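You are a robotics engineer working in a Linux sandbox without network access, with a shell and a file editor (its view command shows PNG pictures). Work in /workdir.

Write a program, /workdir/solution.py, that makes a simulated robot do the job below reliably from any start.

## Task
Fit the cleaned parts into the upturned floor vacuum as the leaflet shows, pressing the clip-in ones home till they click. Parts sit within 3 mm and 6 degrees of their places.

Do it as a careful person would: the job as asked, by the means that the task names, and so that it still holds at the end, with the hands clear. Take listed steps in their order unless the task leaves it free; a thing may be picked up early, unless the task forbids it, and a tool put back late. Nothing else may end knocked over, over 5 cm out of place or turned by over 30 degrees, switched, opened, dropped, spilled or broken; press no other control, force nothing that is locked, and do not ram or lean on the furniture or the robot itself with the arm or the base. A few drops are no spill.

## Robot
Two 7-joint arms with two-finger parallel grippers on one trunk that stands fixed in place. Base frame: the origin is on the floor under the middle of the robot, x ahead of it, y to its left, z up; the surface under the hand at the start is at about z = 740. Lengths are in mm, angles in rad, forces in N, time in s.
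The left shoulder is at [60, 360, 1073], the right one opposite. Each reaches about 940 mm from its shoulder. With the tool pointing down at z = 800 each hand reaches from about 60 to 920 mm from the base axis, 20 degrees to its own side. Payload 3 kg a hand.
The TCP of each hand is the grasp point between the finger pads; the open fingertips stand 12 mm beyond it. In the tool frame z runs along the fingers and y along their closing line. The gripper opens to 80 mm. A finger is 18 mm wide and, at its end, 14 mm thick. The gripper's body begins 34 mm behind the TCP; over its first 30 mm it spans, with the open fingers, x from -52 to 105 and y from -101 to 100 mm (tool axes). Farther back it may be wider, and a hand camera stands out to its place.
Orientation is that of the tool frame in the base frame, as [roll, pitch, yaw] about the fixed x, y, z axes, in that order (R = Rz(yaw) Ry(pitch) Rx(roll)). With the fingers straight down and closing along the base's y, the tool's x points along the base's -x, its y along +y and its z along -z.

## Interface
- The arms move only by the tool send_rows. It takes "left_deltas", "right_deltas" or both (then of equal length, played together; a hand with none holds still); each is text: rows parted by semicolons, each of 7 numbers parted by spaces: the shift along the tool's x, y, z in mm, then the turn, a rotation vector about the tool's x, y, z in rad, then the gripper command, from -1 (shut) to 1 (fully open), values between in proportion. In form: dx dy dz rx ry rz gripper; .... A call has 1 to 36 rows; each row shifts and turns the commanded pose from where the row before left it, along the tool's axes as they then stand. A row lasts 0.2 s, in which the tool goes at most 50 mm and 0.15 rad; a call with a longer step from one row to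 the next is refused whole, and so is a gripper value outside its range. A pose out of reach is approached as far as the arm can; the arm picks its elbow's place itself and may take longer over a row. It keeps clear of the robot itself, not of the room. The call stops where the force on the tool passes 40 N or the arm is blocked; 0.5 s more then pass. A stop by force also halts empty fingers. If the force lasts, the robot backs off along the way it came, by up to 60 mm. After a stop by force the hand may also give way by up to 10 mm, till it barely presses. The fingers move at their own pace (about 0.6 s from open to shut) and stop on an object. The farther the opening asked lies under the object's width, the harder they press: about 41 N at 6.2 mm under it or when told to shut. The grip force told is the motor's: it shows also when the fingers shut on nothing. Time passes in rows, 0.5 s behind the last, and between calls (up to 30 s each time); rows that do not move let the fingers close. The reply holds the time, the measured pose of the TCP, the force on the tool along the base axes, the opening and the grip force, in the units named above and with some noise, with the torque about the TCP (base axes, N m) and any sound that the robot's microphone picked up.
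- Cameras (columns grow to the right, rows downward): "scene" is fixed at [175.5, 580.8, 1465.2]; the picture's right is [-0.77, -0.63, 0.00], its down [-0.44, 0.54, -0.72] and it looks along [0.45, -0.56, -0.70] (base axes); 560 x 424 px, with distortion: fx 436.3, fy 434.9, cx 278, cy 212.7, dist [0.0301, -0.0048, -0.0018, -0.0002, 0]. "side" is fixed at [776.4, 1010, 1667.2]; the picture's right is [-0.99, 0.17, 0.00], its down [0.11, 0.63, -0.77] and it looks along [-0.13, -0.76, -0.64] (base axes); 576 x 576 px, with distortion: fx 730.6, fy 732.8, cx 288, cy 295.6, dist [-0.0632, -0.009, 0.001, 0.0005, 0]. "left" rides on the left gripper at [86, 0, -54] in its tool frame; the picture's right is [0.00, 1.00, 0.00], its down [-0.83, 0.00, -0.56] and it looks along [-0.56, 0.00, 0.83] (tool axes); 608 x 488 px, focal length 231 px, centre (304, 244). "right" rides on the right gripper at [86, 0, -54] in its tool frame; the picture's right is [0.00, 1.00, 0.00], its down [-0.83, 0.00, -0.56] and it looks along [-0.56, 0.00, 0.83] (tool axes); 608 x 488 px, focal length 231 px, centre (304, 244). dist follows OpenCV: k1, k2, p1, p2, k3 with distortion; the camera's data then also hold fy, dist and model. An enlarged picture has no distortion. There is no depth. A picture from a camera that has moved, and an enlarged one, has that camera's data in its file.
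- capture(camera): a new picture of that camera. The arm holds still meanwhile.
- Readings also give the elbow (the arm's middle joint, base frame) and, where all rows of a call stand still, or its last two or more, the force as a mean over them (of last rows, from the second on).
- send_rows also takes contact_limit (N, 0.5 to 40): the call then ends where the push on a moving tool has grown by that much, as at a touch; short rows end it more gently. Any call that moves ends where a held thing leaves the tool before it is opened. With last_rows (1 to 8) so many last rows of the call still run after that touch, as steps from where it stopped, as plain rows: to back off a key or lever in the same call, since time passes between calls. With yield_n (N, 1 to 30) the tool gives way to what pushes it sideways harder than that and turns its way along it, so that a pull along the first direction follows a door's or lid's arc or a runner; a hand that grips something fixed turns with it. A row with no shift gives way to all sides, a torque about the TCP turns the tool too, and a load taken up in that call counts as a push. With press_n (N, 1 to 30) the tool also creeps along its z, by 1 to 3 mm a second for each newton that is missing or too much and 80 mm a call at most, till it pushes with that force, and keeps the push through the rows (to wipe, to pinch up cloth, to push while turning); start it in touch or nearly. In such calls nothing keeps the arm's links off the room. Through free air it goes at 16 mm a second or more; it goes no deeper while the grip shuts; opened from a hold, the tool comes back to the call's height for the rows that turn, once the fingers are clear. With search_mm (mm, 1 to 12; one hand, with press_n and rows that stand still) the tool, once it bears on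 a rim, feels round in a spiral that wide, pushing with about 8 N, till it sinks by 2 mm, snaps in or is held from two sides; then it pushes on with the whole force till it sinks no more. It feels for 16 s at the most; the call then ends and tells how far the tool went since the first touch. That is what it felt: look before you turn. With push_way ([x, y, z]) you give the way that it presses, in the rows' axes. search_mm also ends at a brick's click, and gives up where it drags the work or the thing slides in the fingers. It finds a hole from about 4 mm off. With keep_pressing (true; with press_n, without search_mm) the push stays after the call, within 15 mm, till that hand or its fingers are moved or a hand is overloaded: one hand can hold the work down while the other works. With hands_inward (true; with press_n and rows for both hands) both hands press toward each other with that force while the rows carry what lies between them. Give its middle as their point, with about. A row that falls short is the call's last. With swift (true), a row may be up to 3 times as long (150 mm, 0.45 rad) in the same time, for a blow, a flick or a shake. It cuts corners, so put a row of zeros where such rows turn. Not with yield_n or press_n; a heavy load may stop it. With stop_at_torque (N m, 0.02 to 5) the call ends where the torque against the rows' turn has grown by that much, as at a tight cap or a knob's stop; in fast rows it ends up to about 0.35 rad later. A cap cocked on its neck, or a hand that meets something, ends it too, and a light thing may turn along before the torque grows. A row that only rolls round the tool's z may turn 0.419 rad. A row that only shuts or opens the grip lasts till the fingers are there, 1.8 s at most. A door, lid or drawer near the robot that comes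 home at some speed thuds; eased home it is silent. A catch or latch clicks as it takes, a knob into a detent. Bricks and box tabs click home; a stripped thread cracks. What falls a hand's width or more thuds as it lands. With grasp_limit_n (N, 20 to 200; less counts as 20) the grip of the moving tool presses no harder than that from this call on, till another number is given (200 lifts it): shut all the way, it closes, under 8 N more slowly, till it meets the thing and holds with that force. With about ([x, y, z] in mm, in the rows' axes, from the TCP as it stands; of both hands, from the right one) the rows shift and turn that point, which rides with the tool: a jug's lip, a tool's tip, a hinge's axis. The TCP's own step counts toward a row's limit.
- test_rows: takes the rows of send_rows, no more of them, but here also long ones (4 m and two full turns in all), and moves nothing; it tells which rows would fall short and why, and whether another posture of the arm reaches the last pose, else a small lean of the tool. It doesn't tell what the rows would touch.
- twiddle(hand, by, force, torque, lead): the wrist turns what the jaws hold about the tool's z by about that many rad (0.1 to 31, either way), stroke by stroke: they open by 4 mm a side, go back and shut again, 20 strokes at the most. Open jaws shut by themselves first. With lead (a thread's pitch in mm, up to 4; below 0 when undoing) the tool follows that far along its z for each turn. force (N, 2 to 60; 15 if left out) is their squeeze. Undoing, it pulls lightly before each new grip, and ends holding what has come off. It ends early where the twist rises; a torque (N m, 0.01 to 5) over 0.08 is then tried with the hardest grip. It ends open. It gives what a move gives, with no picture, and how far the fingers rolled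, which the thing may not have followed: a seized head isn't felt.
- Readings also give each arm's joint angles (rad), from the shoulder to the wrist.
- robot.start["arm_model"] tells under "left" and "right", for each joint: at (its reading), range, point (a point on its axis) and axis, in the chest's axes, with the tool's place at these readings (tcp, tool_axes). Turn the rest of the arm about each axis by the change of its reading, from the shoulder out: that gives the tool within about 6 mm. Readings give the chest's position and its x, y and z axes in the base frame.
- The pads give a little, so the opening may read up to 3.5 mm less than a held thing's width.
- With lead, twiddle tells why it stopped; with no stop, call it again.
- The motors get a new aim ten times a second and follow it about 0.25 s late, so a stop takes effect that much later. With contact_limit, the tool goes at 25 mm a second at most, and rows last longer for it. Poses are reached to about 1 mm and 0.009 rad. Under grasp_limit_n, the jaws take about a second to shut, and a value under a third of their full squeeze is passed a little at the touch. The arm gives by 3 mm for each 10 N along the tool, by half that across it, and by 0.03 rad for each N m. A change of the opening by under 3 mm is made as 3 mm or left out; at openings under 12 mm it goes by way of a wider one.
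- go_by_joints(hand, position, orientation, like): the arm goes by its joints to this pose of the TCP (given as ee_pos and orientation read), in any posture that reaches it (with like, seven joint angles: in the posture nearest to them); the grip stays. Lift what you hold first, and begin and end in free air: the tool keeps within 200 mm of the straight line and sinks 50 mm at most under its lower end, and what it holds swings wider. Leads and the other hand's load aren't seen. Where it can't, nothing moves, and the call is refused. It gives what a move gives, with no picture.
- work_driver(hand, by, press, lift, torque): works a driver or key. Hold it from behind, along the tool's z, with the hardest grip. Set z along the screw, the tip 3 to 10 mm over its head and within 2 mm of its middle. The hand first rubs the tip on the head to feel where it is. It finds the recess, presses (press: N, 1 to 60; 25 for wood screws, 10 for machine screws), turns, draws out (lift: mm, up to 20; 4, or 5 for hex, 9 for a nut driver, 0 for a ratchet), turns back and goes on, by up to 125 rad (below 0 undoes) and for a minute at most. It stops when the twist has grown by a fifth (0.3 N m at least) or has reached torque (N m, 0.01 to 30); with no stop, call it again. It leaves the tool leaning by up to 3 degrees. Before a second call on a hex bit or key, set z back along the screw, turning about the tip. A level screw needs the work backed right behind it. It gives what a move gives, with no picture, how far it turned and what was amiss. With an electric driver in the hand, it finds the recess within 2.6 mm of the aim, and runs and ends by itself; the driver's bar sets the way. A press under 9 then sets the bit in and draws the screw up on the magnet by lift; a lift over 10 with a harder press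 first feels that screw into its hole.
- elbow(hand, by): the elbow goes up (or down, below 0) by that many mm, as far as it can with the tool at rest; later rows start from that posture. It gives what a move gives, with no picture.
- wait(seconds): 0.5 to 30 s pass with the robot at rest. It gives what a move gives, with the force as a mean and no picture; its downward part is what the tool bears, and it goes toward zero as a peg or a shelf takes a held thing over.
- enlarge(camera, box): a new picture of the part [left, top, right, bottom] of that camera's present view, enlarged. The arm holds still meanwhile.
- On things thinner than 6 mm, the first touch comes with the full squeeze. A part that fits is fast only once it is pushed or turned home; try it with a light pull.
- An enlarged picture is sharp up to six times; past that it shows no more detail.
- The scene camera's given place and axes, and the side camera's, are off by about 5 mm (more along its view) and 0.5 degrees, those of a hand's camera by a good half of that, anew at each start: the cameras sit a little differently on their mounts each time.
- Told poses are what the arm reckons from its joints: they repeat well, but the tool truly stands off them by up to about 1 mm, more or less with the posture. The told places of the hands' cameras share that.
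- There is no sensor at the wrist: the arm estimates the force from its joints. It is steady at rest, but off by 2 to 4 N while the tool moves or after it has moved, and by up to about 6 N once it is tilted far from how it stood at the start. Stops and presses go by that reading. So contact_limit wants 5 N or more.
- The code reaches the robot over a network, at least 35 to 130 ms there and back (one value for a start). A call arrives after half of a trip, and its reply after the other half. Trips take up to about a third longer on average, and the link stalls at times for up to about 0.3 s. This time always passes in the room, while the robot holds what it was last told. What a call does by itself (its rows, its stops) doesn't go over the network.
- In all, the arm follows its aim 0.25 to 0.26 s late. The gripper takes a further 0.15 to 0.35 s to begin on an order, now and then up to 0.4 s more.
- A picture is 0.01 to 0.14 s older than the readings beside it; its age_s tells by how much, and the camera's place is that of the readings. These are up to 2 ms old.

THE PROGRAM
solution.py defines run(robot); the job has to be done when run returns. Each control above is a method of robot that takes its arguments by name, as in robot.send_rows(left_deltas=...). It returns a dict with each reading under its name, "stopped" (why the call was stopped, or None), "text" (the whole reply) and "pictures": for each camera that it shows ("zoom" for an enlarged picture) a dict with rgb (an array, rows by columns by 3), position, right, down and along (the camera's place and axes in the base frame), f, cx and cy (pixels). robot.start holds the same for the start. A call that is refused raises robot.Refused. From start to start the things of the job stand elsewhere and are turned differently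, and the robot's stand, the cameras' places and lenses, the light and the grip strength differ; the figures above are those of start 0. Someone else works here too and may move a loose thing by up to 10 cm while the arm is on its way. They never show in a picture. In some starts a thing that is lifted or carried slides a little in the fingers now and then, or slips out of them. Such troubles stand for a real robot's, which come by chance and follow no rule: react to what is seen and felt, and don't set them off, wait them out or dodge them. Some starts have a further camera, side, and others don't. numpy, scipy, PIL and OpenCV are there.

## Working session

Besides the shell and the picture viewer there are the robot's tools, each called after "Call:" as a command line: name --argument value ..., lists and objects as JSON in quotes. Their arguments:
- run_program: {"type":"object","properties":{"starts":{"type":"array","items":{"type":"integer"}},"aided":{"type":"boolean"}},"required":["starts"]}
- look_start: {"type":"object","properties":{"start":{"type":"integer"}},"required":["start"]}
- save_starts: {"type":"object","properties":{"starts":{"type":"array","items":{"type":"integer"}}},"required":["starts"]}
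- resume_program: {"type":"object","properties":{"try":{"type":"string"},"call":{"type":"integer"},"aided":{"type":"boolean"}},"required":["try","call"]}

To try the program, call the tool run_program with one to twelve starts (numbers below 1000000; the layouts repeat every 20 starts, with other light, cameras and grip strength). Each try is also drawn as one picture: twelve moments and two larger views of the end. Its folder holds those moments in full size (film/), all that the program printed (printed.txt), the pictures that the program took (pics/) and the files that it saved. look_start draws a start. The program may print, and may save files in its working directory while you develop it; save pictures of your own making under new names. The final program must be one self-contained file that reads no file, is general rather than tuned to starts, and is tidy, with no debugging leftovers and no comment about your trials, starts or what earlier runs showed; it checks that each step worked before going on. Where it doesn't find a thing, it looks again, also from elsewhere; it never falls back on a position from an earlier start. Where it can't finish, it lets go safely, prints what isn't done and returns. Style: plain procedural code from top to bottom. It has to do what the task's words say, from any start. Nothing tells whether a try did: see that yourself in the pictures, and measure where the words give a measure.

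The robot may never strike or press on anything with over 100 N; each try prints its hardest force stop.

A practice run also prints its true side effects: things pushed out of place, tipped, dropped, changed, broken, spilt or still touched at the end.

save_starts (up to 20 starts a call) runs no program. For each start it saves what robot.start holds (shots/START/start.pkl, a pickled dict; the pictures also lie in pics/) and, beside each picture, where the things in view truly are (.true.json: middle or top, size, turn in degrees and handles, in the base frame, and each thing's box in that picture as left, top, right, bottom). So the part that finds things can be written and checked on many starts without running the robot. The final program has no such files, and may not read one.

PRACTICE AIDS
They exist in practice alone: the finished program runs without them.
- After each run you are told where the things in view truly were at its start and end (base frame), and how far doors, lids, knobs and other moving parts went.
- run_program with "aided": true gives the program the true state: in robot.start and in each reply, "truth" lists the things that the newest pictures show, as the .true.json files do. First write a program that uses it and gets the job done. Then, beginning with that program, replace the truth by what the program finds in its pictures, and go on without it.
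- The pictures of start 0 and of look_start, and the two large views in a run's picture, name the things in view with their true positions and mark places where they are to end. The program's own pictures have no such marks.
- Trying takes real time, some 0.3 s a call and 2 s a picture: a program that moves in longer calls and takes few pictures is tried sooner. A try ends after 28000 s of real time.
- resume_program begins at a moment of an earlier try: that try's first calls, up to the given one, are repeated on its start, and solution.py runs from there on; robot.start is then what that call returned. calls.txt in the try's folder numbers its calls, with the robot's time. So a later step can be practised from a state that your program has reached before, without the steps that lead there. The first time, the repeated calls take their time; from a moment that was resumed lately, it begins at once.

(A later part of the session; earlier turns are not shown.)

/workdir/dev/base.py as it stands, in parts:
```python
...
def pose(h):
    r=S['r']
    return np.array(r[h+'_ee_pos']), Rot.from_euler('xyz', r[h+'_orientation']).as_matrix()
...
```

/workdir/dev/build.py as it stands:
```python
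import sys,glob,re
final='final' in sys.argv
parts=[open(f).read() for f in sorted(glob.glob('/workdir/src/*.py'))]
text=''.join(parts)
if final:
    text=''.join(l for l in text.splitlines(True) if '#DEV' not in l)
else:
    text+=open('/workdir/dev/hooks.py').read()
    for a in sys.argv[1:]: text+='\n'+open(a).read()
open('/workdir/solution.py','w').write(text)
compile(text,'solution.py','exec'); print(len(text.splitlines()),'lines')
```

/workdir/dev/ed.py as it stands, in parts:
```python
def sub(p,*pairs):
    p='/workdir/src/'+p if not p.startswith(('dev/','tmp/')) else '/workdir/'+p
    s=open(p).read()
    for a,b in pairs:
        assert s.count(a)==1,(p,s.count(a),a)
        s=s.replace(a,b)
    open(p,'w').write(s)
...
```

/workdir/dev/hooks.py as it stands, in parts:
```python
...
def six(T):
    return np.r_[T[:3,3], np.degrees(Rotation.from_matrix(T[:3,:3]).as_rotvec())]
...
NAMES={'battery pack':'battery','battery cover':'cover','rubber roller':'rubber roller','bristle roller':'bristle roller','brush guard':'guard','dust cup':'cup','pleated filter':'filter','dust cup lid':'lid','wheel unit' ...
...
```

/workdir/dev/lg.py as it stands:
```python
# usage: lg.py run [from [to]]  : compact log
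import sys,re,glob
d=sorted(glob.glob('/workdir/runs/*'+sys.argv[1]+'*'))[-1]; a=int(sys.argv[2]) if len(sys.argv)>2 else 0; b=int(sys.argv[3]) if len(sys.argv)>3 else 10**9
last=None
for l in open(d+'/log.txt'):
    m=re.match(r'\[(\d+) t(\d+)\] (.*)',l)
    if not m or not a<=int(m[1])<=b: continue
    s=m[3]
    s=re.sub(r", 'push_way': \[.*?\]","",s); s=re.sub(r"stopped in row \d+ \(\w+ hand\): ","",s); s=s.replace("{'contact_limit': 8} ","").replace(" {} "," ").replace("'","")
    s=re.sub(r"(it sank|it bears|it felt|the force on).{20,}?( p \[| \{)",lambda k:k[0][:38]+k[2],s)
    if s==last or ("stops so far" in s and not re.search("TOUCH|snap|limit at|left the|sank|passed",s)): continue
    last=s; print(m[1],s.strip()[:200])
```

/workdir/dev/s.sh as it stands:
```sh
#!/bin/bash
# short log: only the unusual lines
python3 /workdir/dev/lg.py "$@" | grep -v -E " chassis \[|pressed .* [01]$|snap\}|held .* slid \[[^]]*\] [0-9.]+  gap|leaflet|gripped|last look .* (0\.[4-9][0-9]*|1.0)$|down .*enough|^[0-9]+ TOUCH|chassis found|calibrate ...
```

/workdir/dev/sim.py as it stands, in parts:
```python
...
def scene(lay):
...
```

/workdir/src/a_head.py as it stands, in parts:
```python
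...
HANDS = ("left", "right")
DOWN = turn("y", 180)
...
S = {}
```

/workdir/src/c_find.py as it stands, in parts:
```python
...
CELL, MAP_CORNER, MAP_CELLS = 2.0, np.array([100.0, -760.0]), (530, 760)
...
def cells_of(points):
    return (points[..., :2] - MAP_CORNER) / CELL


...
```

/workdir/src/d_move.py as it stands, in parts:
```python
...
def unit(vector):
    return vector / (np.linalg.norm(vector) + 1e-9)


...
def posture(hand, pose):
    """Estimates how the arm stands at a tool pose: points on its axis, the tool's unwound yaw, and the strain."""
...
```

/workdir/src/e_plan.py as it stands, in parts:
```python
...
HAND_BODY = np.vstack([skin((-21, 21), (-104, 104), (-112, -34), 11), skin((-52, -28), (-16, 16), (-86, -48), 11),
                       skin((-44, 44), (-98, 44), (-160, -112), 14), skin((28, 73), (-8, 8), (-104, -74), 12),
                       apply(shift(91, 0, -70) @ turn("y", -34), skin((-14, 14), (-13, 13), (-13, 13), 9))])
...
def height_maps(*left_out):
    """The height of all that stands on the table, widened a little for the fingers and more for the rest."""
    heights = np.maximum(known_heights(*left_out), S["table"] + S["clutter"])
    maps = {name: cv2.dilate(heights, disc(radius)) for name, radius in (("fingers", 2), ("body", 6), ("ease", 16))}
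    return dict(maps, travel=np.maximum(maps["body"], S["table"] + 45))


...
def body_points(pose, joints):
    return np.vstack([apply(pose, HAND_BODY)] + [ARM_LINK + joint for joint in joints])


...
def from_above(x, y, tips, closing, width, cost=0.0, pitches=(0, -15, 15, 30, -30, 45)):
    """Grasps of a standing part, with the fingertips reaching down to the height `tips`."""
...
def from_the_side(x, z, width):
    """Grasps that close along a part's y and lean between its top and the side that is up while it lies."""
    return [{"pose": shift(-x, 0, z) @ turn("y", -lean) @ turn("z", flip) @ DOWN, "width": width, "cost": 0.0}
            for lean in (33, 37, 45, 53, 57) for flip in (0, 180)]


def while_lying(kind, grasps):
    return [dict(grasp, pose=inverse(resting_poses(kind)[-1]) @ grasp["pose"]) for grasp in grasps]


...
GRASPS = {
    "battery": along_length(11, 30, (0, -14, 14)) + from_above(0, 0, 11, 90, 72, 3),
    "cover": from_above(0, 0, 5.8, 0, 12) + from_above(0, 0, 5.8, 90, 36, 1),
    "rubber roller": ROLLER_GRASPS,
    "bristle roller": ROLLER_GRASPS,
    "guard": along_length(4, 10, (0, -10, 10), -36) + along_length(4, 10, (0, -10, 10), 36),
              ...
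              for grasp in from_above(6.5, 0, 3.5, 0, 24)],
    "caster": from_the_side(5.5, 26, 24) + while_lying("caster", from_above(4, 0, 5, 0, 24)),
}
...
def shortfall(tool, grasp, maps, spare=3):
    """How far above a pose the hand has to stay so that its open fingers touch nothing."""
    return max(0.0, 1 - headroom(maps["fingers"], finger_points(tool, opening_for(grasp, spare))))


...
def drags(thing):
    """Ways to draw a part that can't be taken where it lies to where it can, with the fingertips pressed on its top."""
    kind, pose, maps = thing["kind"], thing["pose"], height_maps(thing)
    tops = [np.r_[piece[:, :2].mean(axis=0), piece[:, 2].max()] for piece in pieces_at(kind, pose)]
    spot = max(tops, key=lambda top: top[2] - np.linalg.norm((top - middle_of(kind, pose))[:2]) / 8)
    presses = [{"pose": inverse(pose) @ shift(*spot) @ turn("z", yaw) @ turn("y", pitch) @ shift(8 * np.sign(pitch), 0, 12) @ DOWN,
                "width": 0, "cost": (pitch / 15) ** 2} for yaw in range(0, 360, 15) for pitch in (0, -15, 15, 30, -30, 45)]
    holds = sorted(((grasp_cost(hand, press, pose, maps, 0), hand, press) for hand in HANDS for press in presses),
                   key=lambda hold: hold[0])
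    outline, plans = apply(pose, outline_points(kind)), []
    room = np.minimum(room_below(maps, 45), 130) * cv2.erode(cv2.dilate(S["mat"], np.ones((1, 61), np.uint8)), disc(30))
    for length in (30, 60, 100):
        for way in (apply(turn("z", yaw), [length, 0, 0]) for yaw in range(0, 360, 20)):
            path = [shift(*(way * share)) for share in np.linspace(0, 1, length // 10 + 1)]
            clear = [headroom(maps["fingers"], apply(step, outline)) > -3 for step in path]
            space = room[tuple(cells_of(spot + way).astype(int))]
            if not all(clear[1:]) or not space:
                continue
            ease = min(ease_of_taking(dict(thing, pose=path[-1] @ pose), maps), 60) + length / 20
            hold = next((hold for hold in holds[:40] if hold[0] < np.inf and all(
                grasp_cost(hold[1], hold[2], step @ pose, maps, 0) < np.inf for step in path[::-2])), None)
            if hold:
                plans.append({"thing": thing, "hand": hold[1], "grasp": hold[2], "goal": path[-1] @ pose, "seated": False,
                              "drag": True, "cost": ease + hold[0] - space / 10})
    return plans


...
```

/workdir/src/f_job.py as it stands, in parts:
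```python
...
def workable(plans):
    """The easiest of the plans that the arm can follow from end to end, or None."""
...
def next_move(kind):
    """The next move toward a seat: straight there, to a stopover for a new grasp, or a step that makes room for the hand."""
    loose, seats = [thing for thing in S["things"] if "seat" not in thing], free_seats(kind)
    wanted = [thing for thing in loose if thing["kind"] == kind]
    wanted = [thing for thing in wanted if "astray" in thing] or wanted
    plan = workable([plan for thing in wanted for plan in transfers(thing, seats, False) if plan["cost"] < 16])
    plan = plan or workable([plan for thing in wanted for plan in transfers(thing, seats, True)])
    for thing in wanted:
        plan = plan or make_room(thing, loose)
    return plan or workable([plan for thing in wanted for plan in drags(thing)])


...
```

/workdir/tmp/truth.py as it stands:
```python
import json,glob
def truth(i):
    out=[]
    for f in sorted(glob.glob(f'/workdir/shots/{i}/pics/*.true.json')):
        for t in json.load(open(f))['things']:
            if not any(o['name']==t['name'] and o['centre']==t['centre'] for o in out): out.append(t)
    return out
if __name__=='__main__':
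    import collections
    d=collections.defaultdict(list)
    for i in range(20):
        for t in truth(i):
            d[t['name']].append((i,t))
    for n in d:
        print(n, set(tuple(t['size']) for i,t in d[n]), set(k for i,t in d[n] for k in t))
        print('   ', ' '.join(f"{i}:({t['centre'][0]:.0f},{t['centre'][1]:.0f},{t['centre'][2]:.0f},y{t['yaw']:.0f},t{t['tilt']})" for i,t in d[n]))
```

```bash
cd /workdir && cat src/c_find.py
```

```text
# ---------------------------------------------------------------- finding things in a plan of the table

CELL, MAP_CORNER, MAP_CELLS = 2.0, np.array([100.0, -760.0]), (530, 760)
PLAN = np.stack(np.indices(MAP_CELLS), axis=-1) * CELL + MAP_CORNER
LEAFLET_DEPTH, LEAFLET_HEIGHT = 193, 265


def cells_of(points):
    return (points[..., :2] - MAP_CORNER) / CELL


def disc(radius):
    return cv2.getStructuringElement(cv2.MORPH_ELLIPSE, (2 * int(round(radius / CELL)) + 1,) * 2)


def lay_flat(view, image, z):
    """An image of the view as it falls on the level z of the plan."""
    lens = np.array([[view["f"], 0, view["centre"][0]], [0, view["f"], view["centre"][1]], [0, 0, 1]])
    level = np.array([[0, CELL, MAP_CORNER[0]], [CELL, 0, MAP_CORNER[1]], [0, 0, z], [0, 0, 1]])
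    return cv2.warpPerspective(image, lens @ inverse(camera_of(view))[:3] @ level, MAP_CELLS[::-1],
                               flags=cv2.INTER_LINEAR | cv2.WARP_INVERSE_MAP)


def plan_of(views, images, z, hiding=()):
    """The mean of the views' images on the level z; steep views count most."""
    total, weights = np.zeros((2, *MAP_CELLS), np.float32)
    for view, image in zip(views, images):
        eye = camera_of(view)[:3, 3]
        slant = np.hypot(PLAN[:, :1, 0] - eye[0], PLAN[:1, :, 1] - eye[1]) / max(eye[2] - z, 1)
        weight = lay_flat(view, open_pixels(view, hiding).astype(np.float32), z) * ramp(slant, 1.6, 0.3).astype(np.float32) ** 2
        total += weight * lay_flat(view, image, z)
        weights += weight
    return total / (weights + 0.01)


def colour_plan(views, colour, z, hiding=()):
    return plan_of(views, [view["colours"][colour] for view in views], z, hiding)


def largest_patch(mask):
    _, labels, stats, _ = cv2.connectedComponentsWithStats(mask.astype(np.uint8))
    return labels == 1 + np.argmax(stats[1:, cv2.CC_STAT_AREA]) if len(stats) > 1 else labels > 0


def find_mat(views):
    seen = cv2.morphologyEx((colour_plan(views, "mat", S["table"]) > 0.5).astype(np.uint8), cv2.MORPH_OPEN, disc(8))
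    seen = seen & largest_patch(cv2.dilate(seen, disc(50)))
    mat = np.zeros(MAP_CELLS, np.uint8)
    if seen.any():
        fill(mat, np.argwhere(seen)[:, ::-1], 1)
    return mat


def facing(views, point, count, hiding=()):
    """The views that show a point best."""
    rated = []
    for view in views:
        camera = camera_of(view)
        if sample(open_pixels(view, hiding), project(view, [[point]]))[0, 0]:
            rated.append((np.linalg.norm((point - camera[:3, 3]) * [2, 2, 1]), view))
    return [view for _, view in sorted(rated, key=lambda entry: entry[0])[:count]]


def find_chassis(views):
    """The chassis' pose from its round grey deck and the pattern of its pockets, or None."""
    z = S["table"] + DECK_HEIGHT
    radius = np.hypot(*(np.indices((161, 161)) - 80)) * CELL
    inside, outside = abs(radius - CHASSIS_RADIUS + 10) < 7, abs(radius - CHASSIS_RADIUS - 12) < 7
    score = cv2.filter2D(colour_plan(views, "white", z), -1, inside / inside.sum() - outside / outside.sum()) * S["mat"]
    centre = shift(*PLAN.reshape(-1, 2)[np.argmax(score)], z)
    light = plan_of(views, [view["light"] for view in views], z)
    points, ways = chassis_edges()

    def contrast(pose):
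        deck, off = (sample(light, cells_of(apply(pose, points + side * ways))[None, :, ::-1]) for side in (-3, 3))
        return -np.mean(np.clip(deck - off, -0.3, 0.3))

    views = facing(views, centre[:3, 3], 5)
    guesses = sorted((centre @ turn("z", yaw) for yaw in range(0, 360, 2)), key=contrast)
    other = next(pose for pose in guesses if angle_between(pose, guesses[0]) > 20)
    fits = [fit_pose(views, "chassis", pose, [6, 6, 6, .01, .01, 4], (7, 5, 3)) for pose in (guesses[0], other)]
    note("chassis found", score.max(), [(round(contrast(p), 3), round(s, 2)) for p, s, _ in fits])  #DEV
    pose, support, _ = max(fits, key=lambda fit: fit[1])
    return pose if score.max() > 0.4 and support > 0.45 else None


def top_view(kind, pose):
    """A part seen from above: for each of its colours a template of the cells in that colour, and its usual height."""
    colours = sorted({colour for colour, _ in SHAPES[kind]} - {"steel"})
    pieces = sorted(zip(pieces_at(kind, pose), SHAPES[kind]), key=lambda entry: entry[0][:, 2].max())
    half = int(max(np.linalg.norm(corners[:, :2], axis=1).max() for corners, _ in pieces) / CELL) + 8
    labels, heights = np.zeros((2, 8 * half + 4, 8 * half + 4), np.float32)
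    for corners, (colour, _) in pieces:
        pixels = corners[:, 1::-1] / CELL * 4 + 4 * half + 1.5
        fill(labels, pixels, colours.index(colour) + 1 if colour in colours else -1)
        fill(heights, pixels, float(corners[:, 2].max()))
    whole, *shares = (cv2.resize(mask.astype(np.float32), (2 * half + 1,) * 2, interpolation=cv2.INTER_AREA)
                      for mask in [labels != 0] + [labels == index + 1 for index in range(len(colours))])
    ring = cv2.dilate(whole, disc(12)) - cv2.dilate(whole, disc(2))
    weights = np.sqrt([share.sum() for share in shares])
    return ({colour: (share / share.sum() - ring / ring.sum()) * weight / weights.sum()
             for colour, share, weight in zip(colours, shares, weights) if weight > 1}, np.median(heights[labels != 0]))


def guesses_for(views, kind, rest, floor, region, hiding):
    """The poses in a region of the plan at which a part, resting so on the level `floor`, matches the colours best."""
    templates, height = top_view(kind, rest)
    rows, columns = (slice(max(cells.min() - 50, 0), cells.max() + 50) for cells in np.nonzero(region))
    plans = {colour: colour_plan(views, colour, floor + height - 2, hiding)[rows, columns] for colour in templates}
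    yaws = np.arange(0, 360, 10)
    scores = np.array([sum(cv2.filter2D(plans[colour], -1, template, borderType=cv2.BORDER_CONSTANT)
                           for colour, template in top_view(kind, turn("z", yaw) @ rest)[0].items() if colour in plans)
                       for yaw in yaws])
    best, places, poses = scores.max(axis=0) * region[rows, columns], PLAN[rows, columns], []
    while len(poses) < 6 and best.max() > 0.2:
        row, column = np.unravel_index(np.argmax(best), best.shape)
        poses.append(shift(*places[row, column], floor) @ turn("z", yaws[np.argmax(scores[:, row, column])]) @ rest)
        best[np.linalg.norm(places - places[row, column], axis=2) < 40] = 0
    return poses


def own_colours(view, kind):
    return np.max([view["colours"][colour] for colour, _ in SHAPES[kind] if colour != "steel"], axis=0)


def likeness(view, kind, pose, hiding=()):
    """How far a part's colours fill its silhouette and end there: up to 1, or None if it is out of sight."""
    mask, shown = silhouette(view, pieces_at(kind, pose)), open_pixels(view, hiding) > 0
    if np.sum(shown & (mask > 0)) <= 0.3 * mask.sum() or mask.sum() < 30:
        return None
    distance = cv2.distanceTransform(1 - mask, cv2.DIST_L2, 3) / pixels_per_mm(view, pose[:3, 3])
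    ring = shown & (distance > 2.5) & (distance < 9)
    rated = []
    for colour in {colour for colour, _ in SHAPES[kind]} - {"steel"}:
        area = shown & (silhouette(view, [apply(pose, corners) for name, corners in SHAPES[kind] if name == colour]) > 0)
        rated.append(view["colours"][colour][area].mean() if area.any() else 1.0)
    own = own_colours(view, kind)
    telling = next((view["colours"][colour] for colour, _ in SHAPES[kind] if colour in HUES), own)
    return float((own[shown & (mask > 0)].mean() - telling[ring].sum() / max(ring.sum(), 1)) * ramp(min(rated), -0.1, 0.1))


def middle_of(kind, pose):
    return apply(pose, [0, 0, max(corners[:, 2].max() for _, corners in SHAPES[kind]) / 2])


def right_way_round(view, kind, pose):
    """Tells the cup's ends apart by its divider, and the filter's sides by its pleats."""
    def light(xs, ys, z):
        grid = np.dstack([*np.meshgrid(xs, ys), np.full((len(ys), len(xs)), z)])
        return sample(view["light"], project(view, apply(pose, grid)))

    def ridge(x):
        profile = np.median(light(x + np.arange(-7, 7.1, 0.5), np.arange(-18, 19, 2), 44), axis=0)
        return np.max(profile[8:-8] - np.maximum(profile[:-16], profile[16:]))

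    if kind == "cup" and ridge(-13.6) > ridge(13.6):
        return pose @ turn("z", 180)
    if kind == "filter":
        top = light(np.arange(-12, 12, 0.5), np.arange(-12, 12, 0.5), 35)
        if np.abs(np.diff(top.mean(axis=1))).mean() > np.abs(np.diff(top.mean(axis=0))).mean():
            return pose @ turn("z", 90)
    return pose


def refined(views, kind, pose, hiding=()):
    """A resting part's pose, made exact on the views, and how sure it is that the part is there."""
    pose = right_way_round(views[0], kind, fit_pose(views, kind, pose, [6, 6, .01, .01, .01, 8], (7, 5, 3), hiding)[0])
    return judged(views, kind, pose, [3, 3, .1, .01, .01, 3], hiding)


def judged(views, kind, pose, slack, hiding=()):
    pose, support, weakest = fit_pose(views, kind, pose, slack, (3, 2, 1.2), hiding)
    rated = [value for value in (likeness(view, kind, pose, hiding) for view in views) if value is not None]
    return pose, np.mean(rated or [0]) * np.sqrt(support * weakest)


def sightings(views, kind, floor, region, hiding):
    """Poses at which the views may show a part of this kind."""
    found = []
    for rest in resting_poses(kind):
        for pose in guesses_for(views, kind, rest, floor, region, hiding):
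            near = facing(views, middle_of(kind, pose), 4, hiding)
            if near:
                pose, sure = refined(near, kind, pose, hiding)
                found.append({"kind": kind, "pose": pose, "sure": sure})
    return found


VOXEL, VOXELS = 3.0, np.array([110, 110, 50])


def colour_solid(views, colour, corner, ground):
    """In a grid above the known things: how well all views agree on a colour there that no known thing explains."""
    grid = corner + VOXEL * np.stack(np.indices(VOXELS), axis=-1).reshape(-1, VOXELS[2], 3)
    known = [apply(pose_of(thing), corners) for thing in S["things"] for name, corners in SHAPES[thing["kind"]] if name == colour]
    logs = []
    for view in views:
        shown = sample(np.where(open_pixels(view, known), view["colours"][colour], np.float32(0.35)), project(view, grid), 0.35)
        logs.append(np.log(0.05 + 0.95 * np.where(under_deck(view, grid), 0.7, shown)))
    solid = np.exp(np.mean(logs, axis=0)) * (grid[..., 2] > sample(ground, cells_of(grid)[..., ::-1]) - 3)
    return np.pad(solid.reshape(VOXELS)[1:-1, 1:-1, 1:-1], 1)


def same_way_up(kind, pose):
    """Of the poses that look alike, the one that the grasps are made for."""
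    if kind in ("wheel", "caster"):
        return min((pose @ turn("z", yaw) for yaw in range(0, 360, 180 if kind == "wheel" else 3)), key=lambda pose: pose[2, 0])
    rolls = range(0, 360, 90) if "roller" in kind else [0]
    return max((pose @ shift(z=14) @ turn("x", roll) @ shift(z=-14) for roll in rolls), key=lambda pose: pose[2, 2])


def tumbled_guesses(views, kind, near, ground):
    """The poses near a point, turned any way, at which a part fills the solids of its colours and nothing more."""
    random, middle = np.random.default_rng(0), middle_of(kind, np.eye(4))
    corner = np.r_[near[:2] - VOXEL * VOXELS[:2] / 2, S["table"] - 6]
    corners = np.vstack(pieces_at(kind, np.eye(4)))
    cloud = random.uniform(corners.min(axis=0) - 10, corners.max(axis=0) + 10, (20000, 3))
    depths = np.array([np.max(cloud @ faces[:, :3].T + faces[:, 3], axis=1)
                       for faces in (ConvexHull(piece).equations for _, piece in SHAPES[kind])])
    names, probes = np.array([colour for colour, _ in SHAPES[kind]]), []
    for colour in sorted(set(names) - {"steel"}):
        depth, solid = depths[names == colour].min(axis=0), colour_solid(views, colour, corner, ground)
        weight = 1.0 if colour in HUES else 0.2 if colour == "white" else 0.4
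        probes += [(solid, cloud[depth < 0.5][:50] - middle, weight),
                   (solid, cloud[(depth < 10) & (depths.min(axis=0) > 4)][:60] - middle, -0.8 * weight)]

    def score(turns, places):
        total = 0.01 * turns[:, 2, 2]
        for solid, points, weight in probes:
            cells = np.round((points @ turns.transpose(0, 2, 1) + places[:, None] - corner) / VOXEL).astype(int)
            total = total + weight * solid[tuple(np.moveaxis(np.clip(cells, 0, VOXELS - 1), -1, 0))].mean(axis=1)
        return total

    odds = max(probes, key=lambda probe: probe[2])[0].ravel() ** 4 + 1e-12
    places = corner + VOXEL * np.c_[np.unravel_index(random.choice(len(odds), 20000, p=odds / odds.sum()), VOXELS)]
    angles = random.uniform(-np.pi, np.pi, (20000, 3)) * np.where(random.random((20000, 1)) < 0.5, [0.1, 0.1, 1], 1)
    turns = Rotation.from_euler("xyz", angles).as_matrix()
    best = np.argsort(-score(turns, places))[:200]
    turns, places = turns[best], places[best]
    for spread in np.geomspace(7, 0.6, 40):
        steps = random.normal(size=(8, 200, 6)) * spread * (np.arange(8) > 0)[:, None, None]
        turns = Rotation.from_rotvec(steps[..., 3:].reshape(-1, 3) / 35).as_matrix().reshape(8, 200, 3, 3) @ turns
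        places = places + steps[..., :3]
        best = score(turns.reshape(-1, 3, 3), places.reshape(-1, 3)).reshape(8, 200).argmax(axis=0), np.arange(200)
        turns, places = turns[best], places[best]
    poses = []
    for index in np.argsort(-score(turns, places)):
        pose = shift(*places[index])
        pose[:3, :3] = turns[index]
        pose = same_way_up(kind, pose @ shift(*-middle))
        if len(poses) < 8 and all(apart(kind, pose, other) > 10 for other in poses):
            poses.append(pose)
    return poses


def apart(kind, a, b):
    """The farthest that any corner of a part lies apart between two poses."""
    return np.linalg.norm(np.vstack(pieces_at(kind, a)) - np.vstack(pieces_at(kind, b)), axis=1).max()


def tumbled_sightings(views, kind, guesses):
    """Poses at which the views may show a part that doesn't rest on the table in its usual way."""
    found = []
    for pose in guesses:
        pose, sure = judged(views, kind, fit_pose(views, kind, pose, [5, 5, 5, 8, 8, 8], (7, 5, 3))[0], [2, 2, 2, 3, 3, 3])
        upright = kind in ("wheel", "caster") or pose[2, 2] > 0
        found.append({"kind": kind, "pose": right_way_round(views[0], kind, same_way_up(kind, pose)),
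                      "sure": sure * (0.85 if upright else 0.7), "astray": True})
    return found


def footprint(pieces, margin=0):
    mask = np.zeros(MAP_CELLS, np.uint8)
    for piece in pieces:
        fill(mask, cells_of(piece)[:, ::-1], 1)
    return cv2.dilate(mask, disc(margin))


def table_pixels(view, tops):
    """1 where the line of sight reaches the mat, a known thing, or a wide smooth stretch of a neighbouring table."""
    chroma = cv2.blur(view["chroma"], (3, 3))
    smooth = np.hypot(*np.gradient(cv2.GaussianBlur(view["light"], (0, 0), 0.6))) < 0.016
    free = cv2.morphologyEx((view["colours"]["mat"] > 0.5).astype(np.uint8), cv2.MORPH_OPEN, np.ones((3, 3)))
    for colour, corners in tops:
        off = np.linalg.norm(chroma - colour, axis=2) / (0.05 + 0.25 * np.linalg.norm(colour))
        top = (smooth | (np.linalg.norm(colour) > 0.2)) & (off < 1) & silhouette(view, [corners])
        _, labels, stats, _ = cv2.connectedComponentsWithStats(cv2.morphologyEx(top, cv2.MORPH_OPEN, disc(8)))
        free |= (labels > 0) & (stats[labels, cv2.CC_STAT_AREA] > 2500)
    for thing in S["things"]:
        shown = silhouette(view, pieces_at(thing["kind"], pose_of(thing)))
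        free |= cv2.dilate(shown if "seat" in thing else shown & (own_colours(view, thing["kind"]) > 0.2), np.ones((5, 5)))
    return (free | silhouette(view, chassis_pieces())) & view["open"]


def add_leaflet(heights):
    """The widest hidden patch of the mat is the leaflet, which leans back from its foot."""
    patch = PLAN[largest_patch(cv2.morphologyEx((heights > 0) & cv2.erode(S["mat"], disc(12)), cv2.MORPH_OPEN, disc(24)))]
    if len(patch) < 2000:
        return
    edge = np.array([(patch[patch[:, 1] == y, 0].min(), y) for y in np.unique(patch[:, 1])])
    ways = [turn("z", yaw)[:2, :2] for yaw in np.arange(-30, 30.1, 0.5)]
    way = min(ways, key=lambda way: np.subtract(*np.percentile(edge @ way[:, 0], [55, 10])))
    depth, across = (edge @ way).T
    foot = np.percentile(depth, 25)
    low, high = np.percentile(across[depth < foot + 20], [0, 100])
    depth, across = np.moveaxis(PLAN @ way, -1, 0)
    behind = (depth > foot - 10) & (across > low - 10) & (across < high + 10)
    heights[behind] = LEAFLET_HEIGHT * ramp(depth[behind], foot - 4, foot - 4 + LEAFLET_DEPTH)
    note("leaflet", foot, low, high, heading(way[:, 0]))  #DEV


def map_clutter(views):
    """The height of all else on the tables: each column of the plan is solid up to the first free line of sight."""
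    (front, right), (back, left) = PLAN[S["mat"] > 0].min(axis=0), PLAN[S["mat"] > 0].max(axis=0)
    chroma = np.dstack([plan_of(views, [view["chroma"][..., k] for view in views], S["table"]) for k in (0, 1)])
    tops = []
    for edge, side in ((right, -1), (left, 1)):
        inward, beyond = PLAN[..., 0] - front, side * (PLAN[..., 1] - edge)
        border = (np.minimum(inward, beyond) > 8) & (np.minimum(inward, beyond) < 22) & (np.maximum(inward, beyond) < 300)
        corners = block((front + back) / 2, edge + side * 200, back - front, 410, S["table"], S["table"])
        tops += [(np.median(chroma[border], axis=0), corners)] if border.any() else []
    clear = [255 * table_pixels(view, tops) for view in views]
    S['clear'] = clear  #DEV
    heights, solid = np.zeros(MAP_CELLS, np.float32), np.ones(MAP_CELLS, bool)
    for level in range(0, 280, 8):
        for view, free in zip(views, clear):
            solid &= lay_flat(view, free, S["table"] + level) < 200
        heights[solid] = level + 8
    heights = cv2.morphologyEx(heights, cv2.MORPH_OPEN, disc(6))
    heights[PLAN[..., 0] < front + 16] = 0
    add_leaflet(heights)
    heights[PLAN[..., 0] > back] = 700
    return heights
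```

```bash
cd /workdir && ls runs | tail -8 && bash dev/s.sh 018_start103 | grep -v test_rows | tail -30; cat dev/sim.py dev/rv.py dev/simv.py tmp/v.py
```

```text
017_start66
017_start70
017_start73
017_start78
018_start103
018_start104
018_start105
018_start118
404 felt lid [0.4,1.9,4.0]
425 ===== wheel left [-8,0,24,0,-57,0.0] [583.8,398.8,754.9] False 23.88
447 ===== wheel left [-8,0,24,-85.9,0,158.2] [656,432,739.9] False 13.18
452 last look wheel [0,0,0.0] 0.05 0.38
470 ===== wheel left [0,0,50,0,0,-90.0] [518.9,95,764.0] True 1.46
485 held wheel still [0,0.3,-0.1] 0.46 slid [0.6,0.3,-1.2,0] 0.66 SLID gap 18.0
503 ===== wheel left [-9,0,30.3,69.3,-69.3,-69.3] [285.8,-181.2,754.9] False 26.11
518 held wheel still [0,0.8,0.0] 0.27 slid [0.1,0.8,3.1,-0.2] 0.93 SLID gap 59.4
525 ===== wheel left [-8,0,24,-85.9,0,158.2] [590,-248,739.9] False 13.35
529 last look wheel [0,-0.3,0.0] 0.37 0.34
550 ===== wheel right [0,0,50,0,0,90.0] [311.1,96.6,764.7] True 2.47
565 held wheel still [-0.1,0.7,-0.1] 0.57 slid [-0.4,0.7,-0.8,-1.4] 0.75 SLID gap 18.0
585 ===== caster left [-21.5,-10.4,22.6,-71.9,-70,93.7] [380.3,-284.9,751.9] False -5.25 DRAG
594 dragged [-94,34.2,0.0] [-89.9,34.7,-18.6] None
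597 ===== caster left [-5.5,0,26,0,-57,0.0] [414.3,-25.2,785.4] True 3.07
601 last look caster [-0.2,0,0.0] 0.05 0.0
620 again caster 4 [(0.45, False), (0.24, True), (0.21, True)] at [396, -376, 752] tilt 90
620 NO PLAN caster
666 survey [415.1,87.8,797.9,0,0,-0.3] brush:0.48@616,-95 brush:0.90@746,-234 caster:0.37@378,-372  []
670 ===== caster left [-7.9,0,18,-155.9,0,90.0] [318,-181.4,751.9] False 18.65
675 last look caster [0.9,-0.5,0] 0.15 0.34
678 pick failed 33.8
699 again caster 4 [(0.37, False), (0.26, True), (0.22, True)] at [395, -376, 752] tilt 90
703 ===== caster left [-7.8,0,16.5,-166.3,0,68.9] [309.3,-179.1,751.9] False 22.37
708 last look caster [0.9,-0.6,0.0] 0.68 0.36
726 ===== caster left [-5.5,0,26,0,-53,0.0] [414.4,-25.2,784.9] True 0.82
760 ===== brush left [-3.2,5.6,15.5,0,0,-60.0] [496.5,9.2,798.0] True 0.06
795 ===== brush right [4.7,0,17.4,-23.5,0,178.5] [332.8,9.5,798.6] True 1.52
810 held brush still [-0.1,1,-0.1] 0.57 slid [-2.3,1,0.1,0.2] 0.93 SLID gap 22.7
828 real seconds 1031.69
# offline planning over recorded surveys:  sim.py layout... [rand N]
exec(open('/workdir/dev/rv.py').read())
import os,time,re
note=lambda *a:None
def scene(lay):
    f=f'/workdir/tmp/scene{lay}.pkl'
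    if not os.path.exists(f):
        runs=[d for d in sorted(_g.glob('/workdir/runs/*_start*')) if int(d.split('start')[1])%20==lay and os.path.exists(d+'/views.pkl') and d.split('/')[-1][:3] in('011','012') or d.split('/')[-1][:3]>='016' and int(d.split('start')[1])%20==lay and os.path.exists(d+'/views.pkl')]
        if not runs: return False
        R=load(runs[0].split('/')[-1])[:12]; views=[getview(r) for r in R]
        S['offset']=dict.fromkeys(HANDS,np.eye(4)); S['mount']=dict.fromkeys(HANDS,np.eye(4)); S.update(table=740.,things=[]); S['mat']=find_mat(views)
        T=tposes(truth(lay)); ch=[p for k,p in T if k=='chassis'][0]; S['chassis']=ch
        for h in HANDS:
            q,_,_=fit_outline([v for v in views if v['hand']==h],chassis_outline,lambda q,v:(ch,v['told']@nudge(q)),[3,3,3,.4,.4,.4],(7,5,3,2)); S['mount'][h]=nudge(q)
        S['things']=[{'kind':k,'pose':p} for k,p in T if k!='chassis']; S['clutter']=map_clutter(views)
        pickle.dump({k:S[k] for k in ('table','mat','chassis','things','clutter','shoulder')},open(f,'wb'))
    S.update(pickle.load(open(f,'rb'))); S.update(active='left',failed=[],opening=dict.fromkeys(HANDS,40.)); return True
def workable(plans):
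    return min(plans,key=lambda p:p['cost']) if plans else None
def shuffle(rng):
    loose=S['things']; S['things']=[]
    for t in sorted(loose,key=lambda t:-footprint(pieces_at(t['kind'],t['pose'])).sum()):
        maps=height_maps()
        for _ in range(200):
            p=shift(*rng.uniform(-70,70,2))@t['pose']; c=middle_of(t['kind'],p)*[1,1,0]; p=shift(*c)@turn('z',rng.uniform(0,360))@shift(*-c)@p
            pts=apply(p,outline_points(t['kind']))
            if headroom(maps['body'],pts)>-2 and headroom(-cv2.dilate(S['mat'],disc(4)).astype(float),pts*[1,1,0])>0.5: t['pose']=p; break
        S['things'].append(t)
def simulate():
    out=[]
    for step in STEPS:
        for n in range(10):
            plan=next_move(step[0])
            if plan is None: return out+['NO PLAN '+step[0]]
            t=plan['thing']; S['active']=plan['hand']
            if plan['seated']:
                t['seat']=inverse(S['chassis'])@plan['goal']
                if plan['cost']>13: out.append(f"{t['kind'][:4]}={plan['cost']:.0f}")
                break
            t.update(pose=plan['goal'],shifted=t.get('shifted',0)+1); out.append(f"{t['kind'][:4]}{'' if t['kind']==step[0] else '@'+step[0][:4]}{'~' if 'drag' in plan else '>'}{plan['cost']:.0f}")
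        else: return out+['LOOP']
    return out
if os.environ.get('NORESCUE'): rescue=lambda l:None
if __name__=='__main__':
  for a in sys.argv[1:]:
    lay,_,seed=a.partition(':'); t0=time.time()
    if not scene(int(lay)): continue
    if seed: shuffle(np.random.default_rng(int(seed)))
    print(a,' '.join(simulate()),f'({time.time()-t0:.0f}s)',flush=True)
# helpers to replay recorded views:  exec(open('/workdir/dev/rv.py').read())
import glob as _g, pickle, sys
for _f in sorted(_g.glob('/workdir/src/*.py')): exec(open(_f).read())
exec(open('/workdir/dev/hooks.py').read())
sys.path.insert(0,'/workdir/tmp')
from truth import truth
S['now']={'time_s':0}; S['offset']=dict.fromkeys(HANDS,np.eye(4))
def load(run):
    d=_g.glob(f'/workdir/runs/{run}*')[0]
    try: S.update(pickle.load(open(d+'/state.pkl','rb')))
    except Exception: pass
    return pickle.load(open(d+'/views.pkl','rb'))
def getview(r):
    S.update(pickle.loads(r['state']))
    return make_view(dict(r,rgb=cv2.imdecode(r['png'],1)),r['hand'],r['gap'])
def at(R,n): return min(R,key=lambda r:abs(r['call']-n))
def picture(view,items=(),label='',gamma=0.7):
    im=np.ascontiguousarray((255*(view['rgb']/255)**gamma).astype(np.uint8)[...,::-1])
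    for kind,pose,col in items:
        pts=(chassis_outline(view,pose) if kind=='chassis' else part_outline(view,kind,pose))[0]
        if len(pts):
            for u in project(view,apply(pose,pts)):
                if abs(u).max()<3000: cv2.circle(im,(int(u[0]*8),int(u[1]*8)),8,col,-1,cv2.LINE_AA,3)
    cv2.putText(im,str(label),(4,18),0,0.6,(0,255,255),2)
    return im
def sheet(ims,cols,sc=1.0,out='/workdir/tmp/a.png'):
    ims=[cv2.resize(i,None,fx=sc,fy=sc,interpolation=cv2.INTER_AREA) for i in ims]
    while len(ims)%cols: ims.append(0*ims[0])
    cv2.imwrite(out,np.vstack([np.hstack(ims[i:i+cols]) for i in range(0,len(ims),cols)]))
def idx(R,n): return int(np.argmin([abs(r['call']-n) for r in R]))
# picture of the state where planning stops: simv.py layout[:seed]...
exec(open('/workdir/dev/sim.py').read().split("if __name__")[0])
ims=[]
for a in sys.argv[1:]:
    lay,_,seed=a.partition(':'); scene(int(lay))
    if seed: shuffle(np.random.default_rng(int(seed)))
    o=simulate(); H=height_maps()['fingers']-S['table']
    im=cv2.applyColorMap(np.clip(H*1.5,0,255).astype(np.uint8),cv2.COLORMAP_JET); im[H<1]=np.where(S['mat'][H<1,None]>0,60,20)
    for t in S['things']:
        if 'seat' not in t:
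            c,_=cv2.findContours(footprint(pieces_at(t['kind'],t['pose'])),cv2.RETR_LIST,cv2.CHAIN_APPROX_NONE); cv2.drawContours(im,c,-1,(255,255,255) if t['kind'] in o[-1] else (255,0,255),1)
            if t['kind'] in o[-1]:
                m=height_maps(t); free={k:np.full(MAP_CELLS,740.,np.float32) for k in m}
                print(a,t['kind'],t['pose'][:3,3].round(),'ease',ease_of_taking(t,m),'free',ease_of_taking(t,free),'fingers only',ease_of_taking(t,dict(free,fingers=m['fingers'])),'body only',ease_of_taking(t,dict(free,body=m['body'])))
    im=np.ascontiguousarray(im[::-1,::-1][60:480,80:680]); cv2.putText(im,a,(4,20),0,.7,(255,255,255),2); ims.append(im)
sheet(ims,2,1.2)
# usage: v.py run call call ...   -> sheet of recorded pictures
exec(open('/workdir/dev/rv.py').read())
ims=[]
args=sys.argv[1:]
for a in args:
    if '_start' in a: R=load(a); continue
    r=at(R,int(a)); v=getview(r); ims.append(picture(v,label=r['call']))
sheet(ims,3 if len(ims)>4 else 2,0.85 if len(ims)>4 else 1)
```

```bash
cd /workdir && export OMP_NUM_THREADS=1 && time python3 dev/simv.py 3 2>&1 | tail
```

```text
real	0m24.513s
user	0m24.948s
sys	0m0.529s
```

```bash
cd /workdir && export OMP_NUM_THREADS=1 && python3 dev/sim.py 3 && python3 dev/lg.py 018_start103 0 60 | grep -v test_rows | cut -c1-420 | head -20
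```

```text
3 whee>23 whee>13 whee>26 whee>13 cast~-5 (25s)
40 chassis found 0.91 [(np.float32(-0.22), 0.64), (np.float32(-0.093), 0.29)]
52 calibrated right 10 [-2.7,1.4,-0.8,0,0,0,-0.5,1.4,1.1,-0.2,0.1,-0.1] 0.94 [415,87.9,797.9,0,0,-0.3]
```

View /workdir/tmp/a.png

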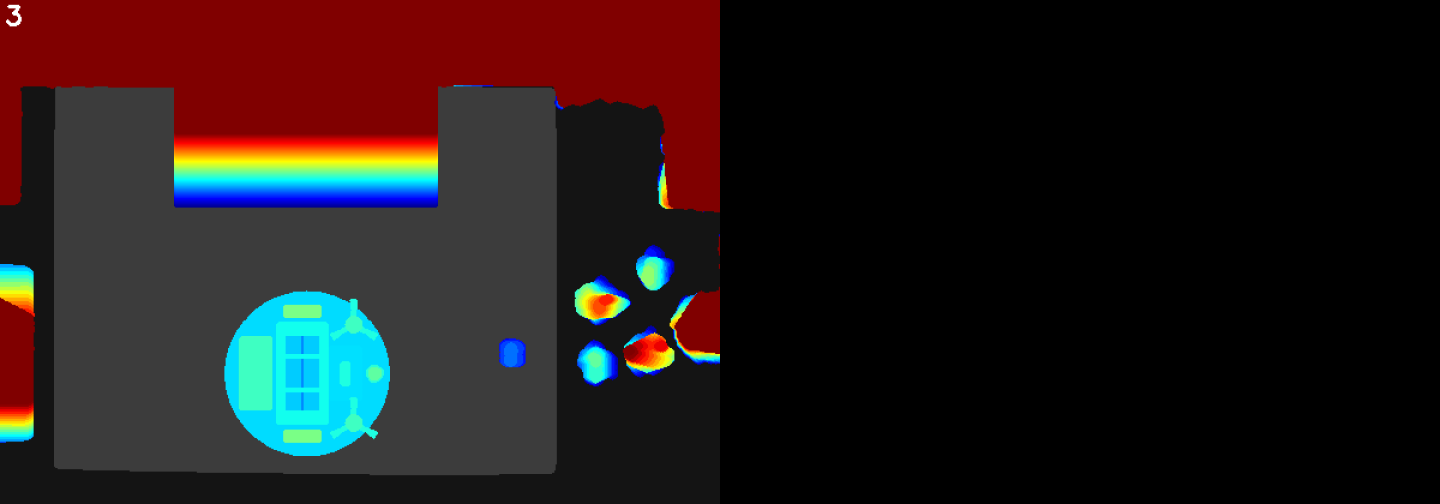

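```bash
cd /workdir && export OMP_NUM_THREADS=1 && cat dev/ed.py && python3 - <<'E'
import sys; sys.path.insert(0,'dev')
from ed import *
sub('src/e_plan.py',
 ('''    "caster": from_the_side(5.5, 26, 24) + while_lying("caster", from_above(4, 0, 5, 0, 24)),''',
  '''    "caster": from_the_side(5.5, 26, 24) + while_lying("caster", from_above(4, 0, 5, 0, 24) + from_above(0, 0, 4, 90, 35, 8)),'''),
 ('''            if not all(clear[1:]) or not space:
''','''            if not all(clear[1:]) or not space or kind == "caster" and abs(unit(way) @ pose[:3, 2]) < 0.95:
'''))
E
ls tmp/scene*; (python3 dev/sim.py 3 2 18 0 & python3 dev/sim.py 6 10 13 4 5; wait)
```

```text
def sub(p,*pairs):
    p='/workdir/src/'+p if not p.startswith(('dev/','tmp/')) else '/workdir/'+p
    s=open(p).read()
    for a,b in pairs:
        assert s.count(a)==1,(p,s.count(a),a)
        s=s.replace(a,b)
    open(p,'w').write(s)
def cut(p,start,end,new):
    p='/workdir/src/'+p; s=open(p).read(); i=s.index(start); j=s.index(end,i+1) if end else len(s)
    open(p,'w').write(s[:i]+new+s[j:])
tmp/scene0.pkl
tmp/scene1.pkl
tmp/scene10.pkl
tmp/scene11.pkl
tmp/scene13.pkl
tmp/scene16.pkl
tmp/scene17.pkl
tmp/scene18.pkl
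tmp/scene19.pkl
tmp/scene2.pkl
tmp/scene3.pkl
tmp/scene6.pkl
6 whee>25 whee>13 whee>34 whee>13 (21s)
3 whee>23 whee>13 whee>26 whee>13 cast~-5 (26s)
10 whee>14 whee>23 whee>13 cast>18 (18s)
2 whee~-7 whee>26 whee>13 cast>12 (14s)
18 whee>13 whee>26 whee>13 brus~-8 (16s)
13 whee>13 whee>30 whee>13 (19s)
0 whee>15 whee>23 whee>13 (14s)
4 whee>14 whee>27 whee>13 (25s)
5 whee>23 whee>13 whee>27 whee>14 cast>15 (28s)Traceback (most recent call last):
  File "<stdin>", line 3, in <module>
  File "/workdir/dev/ed.py", line 3, in sub
    s=open(p).read()
      ~~~~^^^
FileNotFoundError: [Errno 2] No such file or directory: '/workdir/src/src/e_plan.py'
```

```bash
cd /workdir && export OMP_NUM_THREADS=1 && python3 - <<'E'
import sys; sys.path.insert(0,'dev')
from ed import *
sub('e_plan.py',
 ('''    "caster": from_the_side(5.5, 26, 24) + while_lying("caster", from_above(4, 0, 5, 0, 24)),''',
  '''    "caster": from_the_side(5.5, 26, 24) + while_lying("caster", from_above(4, 0, 5, 0, 24) + from_above(0, 0, 4, 90, 35, 8)),'''),
 ('''            if not all(clear[1:]) or not space:
''','''            if not all(clear[1:]) or not space or kind == "caster" and abs(unit(way) @ pose[:3, 2]) < 0.95:
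'''))
E
python3 dev/sim.py 3; python3 dev/build.py
```

```text
3 whee>23 whee>13 whee>26 whee>13 cast~-5 (27s)
1708 lines
```

```bash
cd /workdir && export OMP_NUM_THREADS=1 && cat > tmp/t21.py <<'E'
exec(open('/workdir/dev/sim.py').read().split("if __name__")[0])
scene(3)
t=[t for t in S['things'] if t['kind']=='caster'][0]
S['things']=[t]
print(t['pose'].round(2))
m=height_maps(t)
for hand in HANDS:
  for g in GRASPS['caster']:
    tool=t['pose']@g['pose']
    if tool[2,2]>-0.5: continue
    j,_,strain=posture(hand,tool); body=body_points(tool,j)
    cells=np.clip(np.round(cells_of(body)).astype(int),0,np.array(MAP_CELLS)-1); hr=body[:,2]-m['body'][cells[:,0],cells[:,1]]; i=hr.argmin()
    if hand=='right': print(hand,g['width'],six(tool@DOWN)[3:].round(),'short',round(shortfall(tool,g,m,5),1),'strain',round(strain,1),'body',hr[i].round(),body[i].round(),i>=len(HAND_BODY))
for u in truth(3): 
    if u['name'] not in NAMES: print(u['name'],np.round(u['centre']),u['size'])
E
python3 tmp/t21.py
```

```text
[[-0.0000e+00 -5.7000e-01 -8.2000e-01  4.7434e+02]
 [ 0.0000e+00 -8.2000e-01  5.7000e-01 -3.2104e+02]
 [-1.0000e+00  0.0000e+00  0.0000e+00  7.5200e+02]
 [ 0.0000e+00  0.0000e+00  0.0000e+00  1.0000e+00]]
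right 24 [-70.  22. 130.] short 22.7 strain inf body -22.0 [ 449. -243.  758.] False
right 24 [-17. -55. -32.] short 22.7 strain inf body -35.0 [ 346. -247.  705.] False
right 24 [-66.  21. 132.] short 21.0 strain inf body -19.0 [ 449. -243.  761.] False
right 24 [-16. -51. -32.] short 21.0 strain inf body -28.0 [ 365. -260.  712.] False
right 24 [-56.  18. 136.] short 17.8 strain inf body -13.0 [ 449. -243.  767.] False
right 24 [-14. -44. -33.] short 17.8 strain inf body -14.0 [ 361. -257.  726.] False
right 24 [-46.  15. 139.] short 15.1 strain inf body -8.0 [ 451. -244.  772.] False
right 24 [-11. -36. -34.] short 15.1 strain inf body -8.0 [ 438. -262.  772.] False
right 24 [-41.  13. 140.] short 14.2 strain inf body -5.0 [ 452. -245.  775.] False
right 24 [-10. -32. -34.] short 14.2 strain inf body -5.0 [ 439. -263.  775.] False
right 24 [  0.  -0. 145.] short 0.0 strain inf body -44.0 [ 527. -374.  808.] False
right 24 [ 19.  -6. 144.] short 0.0 strain 0.2 body -76.0 [ 537. -381.  784.] False
right 24 [-19.   6. 144.] short 5.1 strain inf body -18.0 [ 403. -385.  794.] False
right 24 [-38.  12. 141.] short 11.2 strain inf body -12.0 [ 401. -384.  800.] False
right 24 [ 38. -12. 141.] short 0.0 strain 0.0 body -111.0 [ 541. -383.  757.] False
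right 24 [-56.  18. 136.] short 15.5 strain inf body -11.0 [ 449. -243.  769.] False
right 24 [ -0.  -0. -35.] short 0.0 strain inf body -29.0 [ 427. -388.  791.] False
right 24 [ -5. -15. -35.] short 5.1 strain inf body -18.0 [ 397. -394.  794.] False
right 24 [  5.  15. -35.] short 0.0 strain 0.2 body -34.0 [ 429. -403.  786.] False
right 24 [  9.  29. -34.] short 0.0 strain 0.0 body -78.0 [ 457. -436.  838.] False
right 24 [ -9. -29. -34.] short 11.2 strain inf body -12.0 [ 401. -384.  800.] False
right 24 [ 14.  44. -33.] short 0.0 strain 0.0 body -98.0 [ 461. -439.  818.] False
right 35 [  -0.   -0. -125.] short 0.0 strain inf body -86.0 [ 533. -388.  790.] False
right 35 [ -16.   -9. -124.] short 1.9 strain 3.2 body -64.0 [ 540. -379.  796.] False
right 35 [  16.    9. -124.] short 0.0 strain inf body -91.0 [ 519. -390.  785.] False
right 35 [  33.   17. -122.] short 0.0 strain inf body -98.0 [ 514. -396.  778.] False
right 35 [ -33.  -17. -122.] short 12.2 strain 1.9 body -37.0 [ 547. -369.  799.] False
right 35 [  49.   25. -117.] short 0.0 strain inf body -108.0 [ 511. -400.  768.] False
right 35 [ 0. -0. 55.] short 0.0 strain inf body -86.0 [ 533. -388.  790.] False
right 35 [  7. -14.  55.] short 0.0 strain inf body -91.0 [ 528. -396.  785.] False
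right 35 [-7. 14. 55.] short 1.9 strain 0.3 body -64.0 [ 540. -379.  796.] False
right 35 [-14.  28.  54.] short 12.2 strain 0.0 body -37.0 [ 547. -369.  799.] False
right 35 [ 14. -28.  54.] short 0.0 strain inf body -98.0 [ 523. -402.  778.] False
right 35 [-22.  41.  52.] short 16.5 strain 0.0 body -14.0 [ 553. -359.  798.] False
caster stand [ 449. -255.  749.] [40.0, 40.0, 18.0]
red label bottle [ 529. -400.  800.] [46.0, 32.0, 120.0]
```

```bash
cd /workdir && export OMP_NUM_THREADS=1 && python3 - <<'E'
import sys; sys.path.insert(0,'dev')
from ed import *
sub('e_plan.py',
 ('''    "caster": from_the_side(5.5, 26, 24) + while_lying("caster", from_above(4, 0, 5, 0, 24) + from_above(0, 0, 4, 90, 35, 8)),''',
  '''    "caster": from_the_side(5.5, 26, 24) + while_lying("caster", from_above(4, 0, 5, 0, 24) + [
        grasp for x, closing, width in ((2, 28, 27), (2, -28, 27), (0, 60, 33), (0, -60, 33), (0, 90, 35))
        for grasp in from_above(x, 0, 4, closing, width, 12, (0, -15, 15))]),'''),
 ('''            if not all(clear[1:]) or not space or kind == "caster" and abs(unit(way) @ pose[:3, 2]) < 0.95:
''','''            if not all(clear[1:]) or not space:
'''))
sub('f_job.py',('''    return plan or workable([plan for thing in wanted for plan in drags(thing)])''',
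'''    return plan or workable([plan for thing in wanted if kind != "caster" for plan in drags(thing)])'''))
E
(python3 dev/sim.py 3 3:1 3:2 3:3 & python3 dev/sim.py 3:4 3:5 3:6 3:7; wait)
```

```text
3:4 whee>23 whee>13 whee>28 whee>14 (21s)
3 whee>23 whee>13 whee>26 whee>13 cast>24 (23s)
3:5 whee>23 whee>13 whee>26 whee>14 cast>11 (23s)
3:1 lid@batt>0 whee>24 whee>13 whee>26 whee>14 cast>11 (30s)
3:6 whee>26 whee>13 whee>27 whee>14 cast>14 (28s)
3:2 lid~-10 whee>23 whee>13 whee>24 whee>13 (28s)
3:7 whee>25 whee>13 whee>26 whee>13 cast>24 (26s)
3:3 whee>23 whee>13 whee>24 whee>14 cast>13 brus>23 (31s)/workdir/dev/sim.py:22: RuntimeWarning: overflow encountered in scalar negative
  for t in sorted(loose,key=lambda t:-footprint(pieces_at(t['kind'],t['pose'])).sum()):
/workdir/dev/sim.py:22: RuntimeWarning: overflow encountered in scalar negative
  for t in sorted(loose,key=lambda t:-footprint(pieces_at(t['kind'],t['pose'])).sum()):
```

```bash
cd /workdir && python3 dev/build.py && cp -r src tmp/src_w5
```

```text
1710 lines
```

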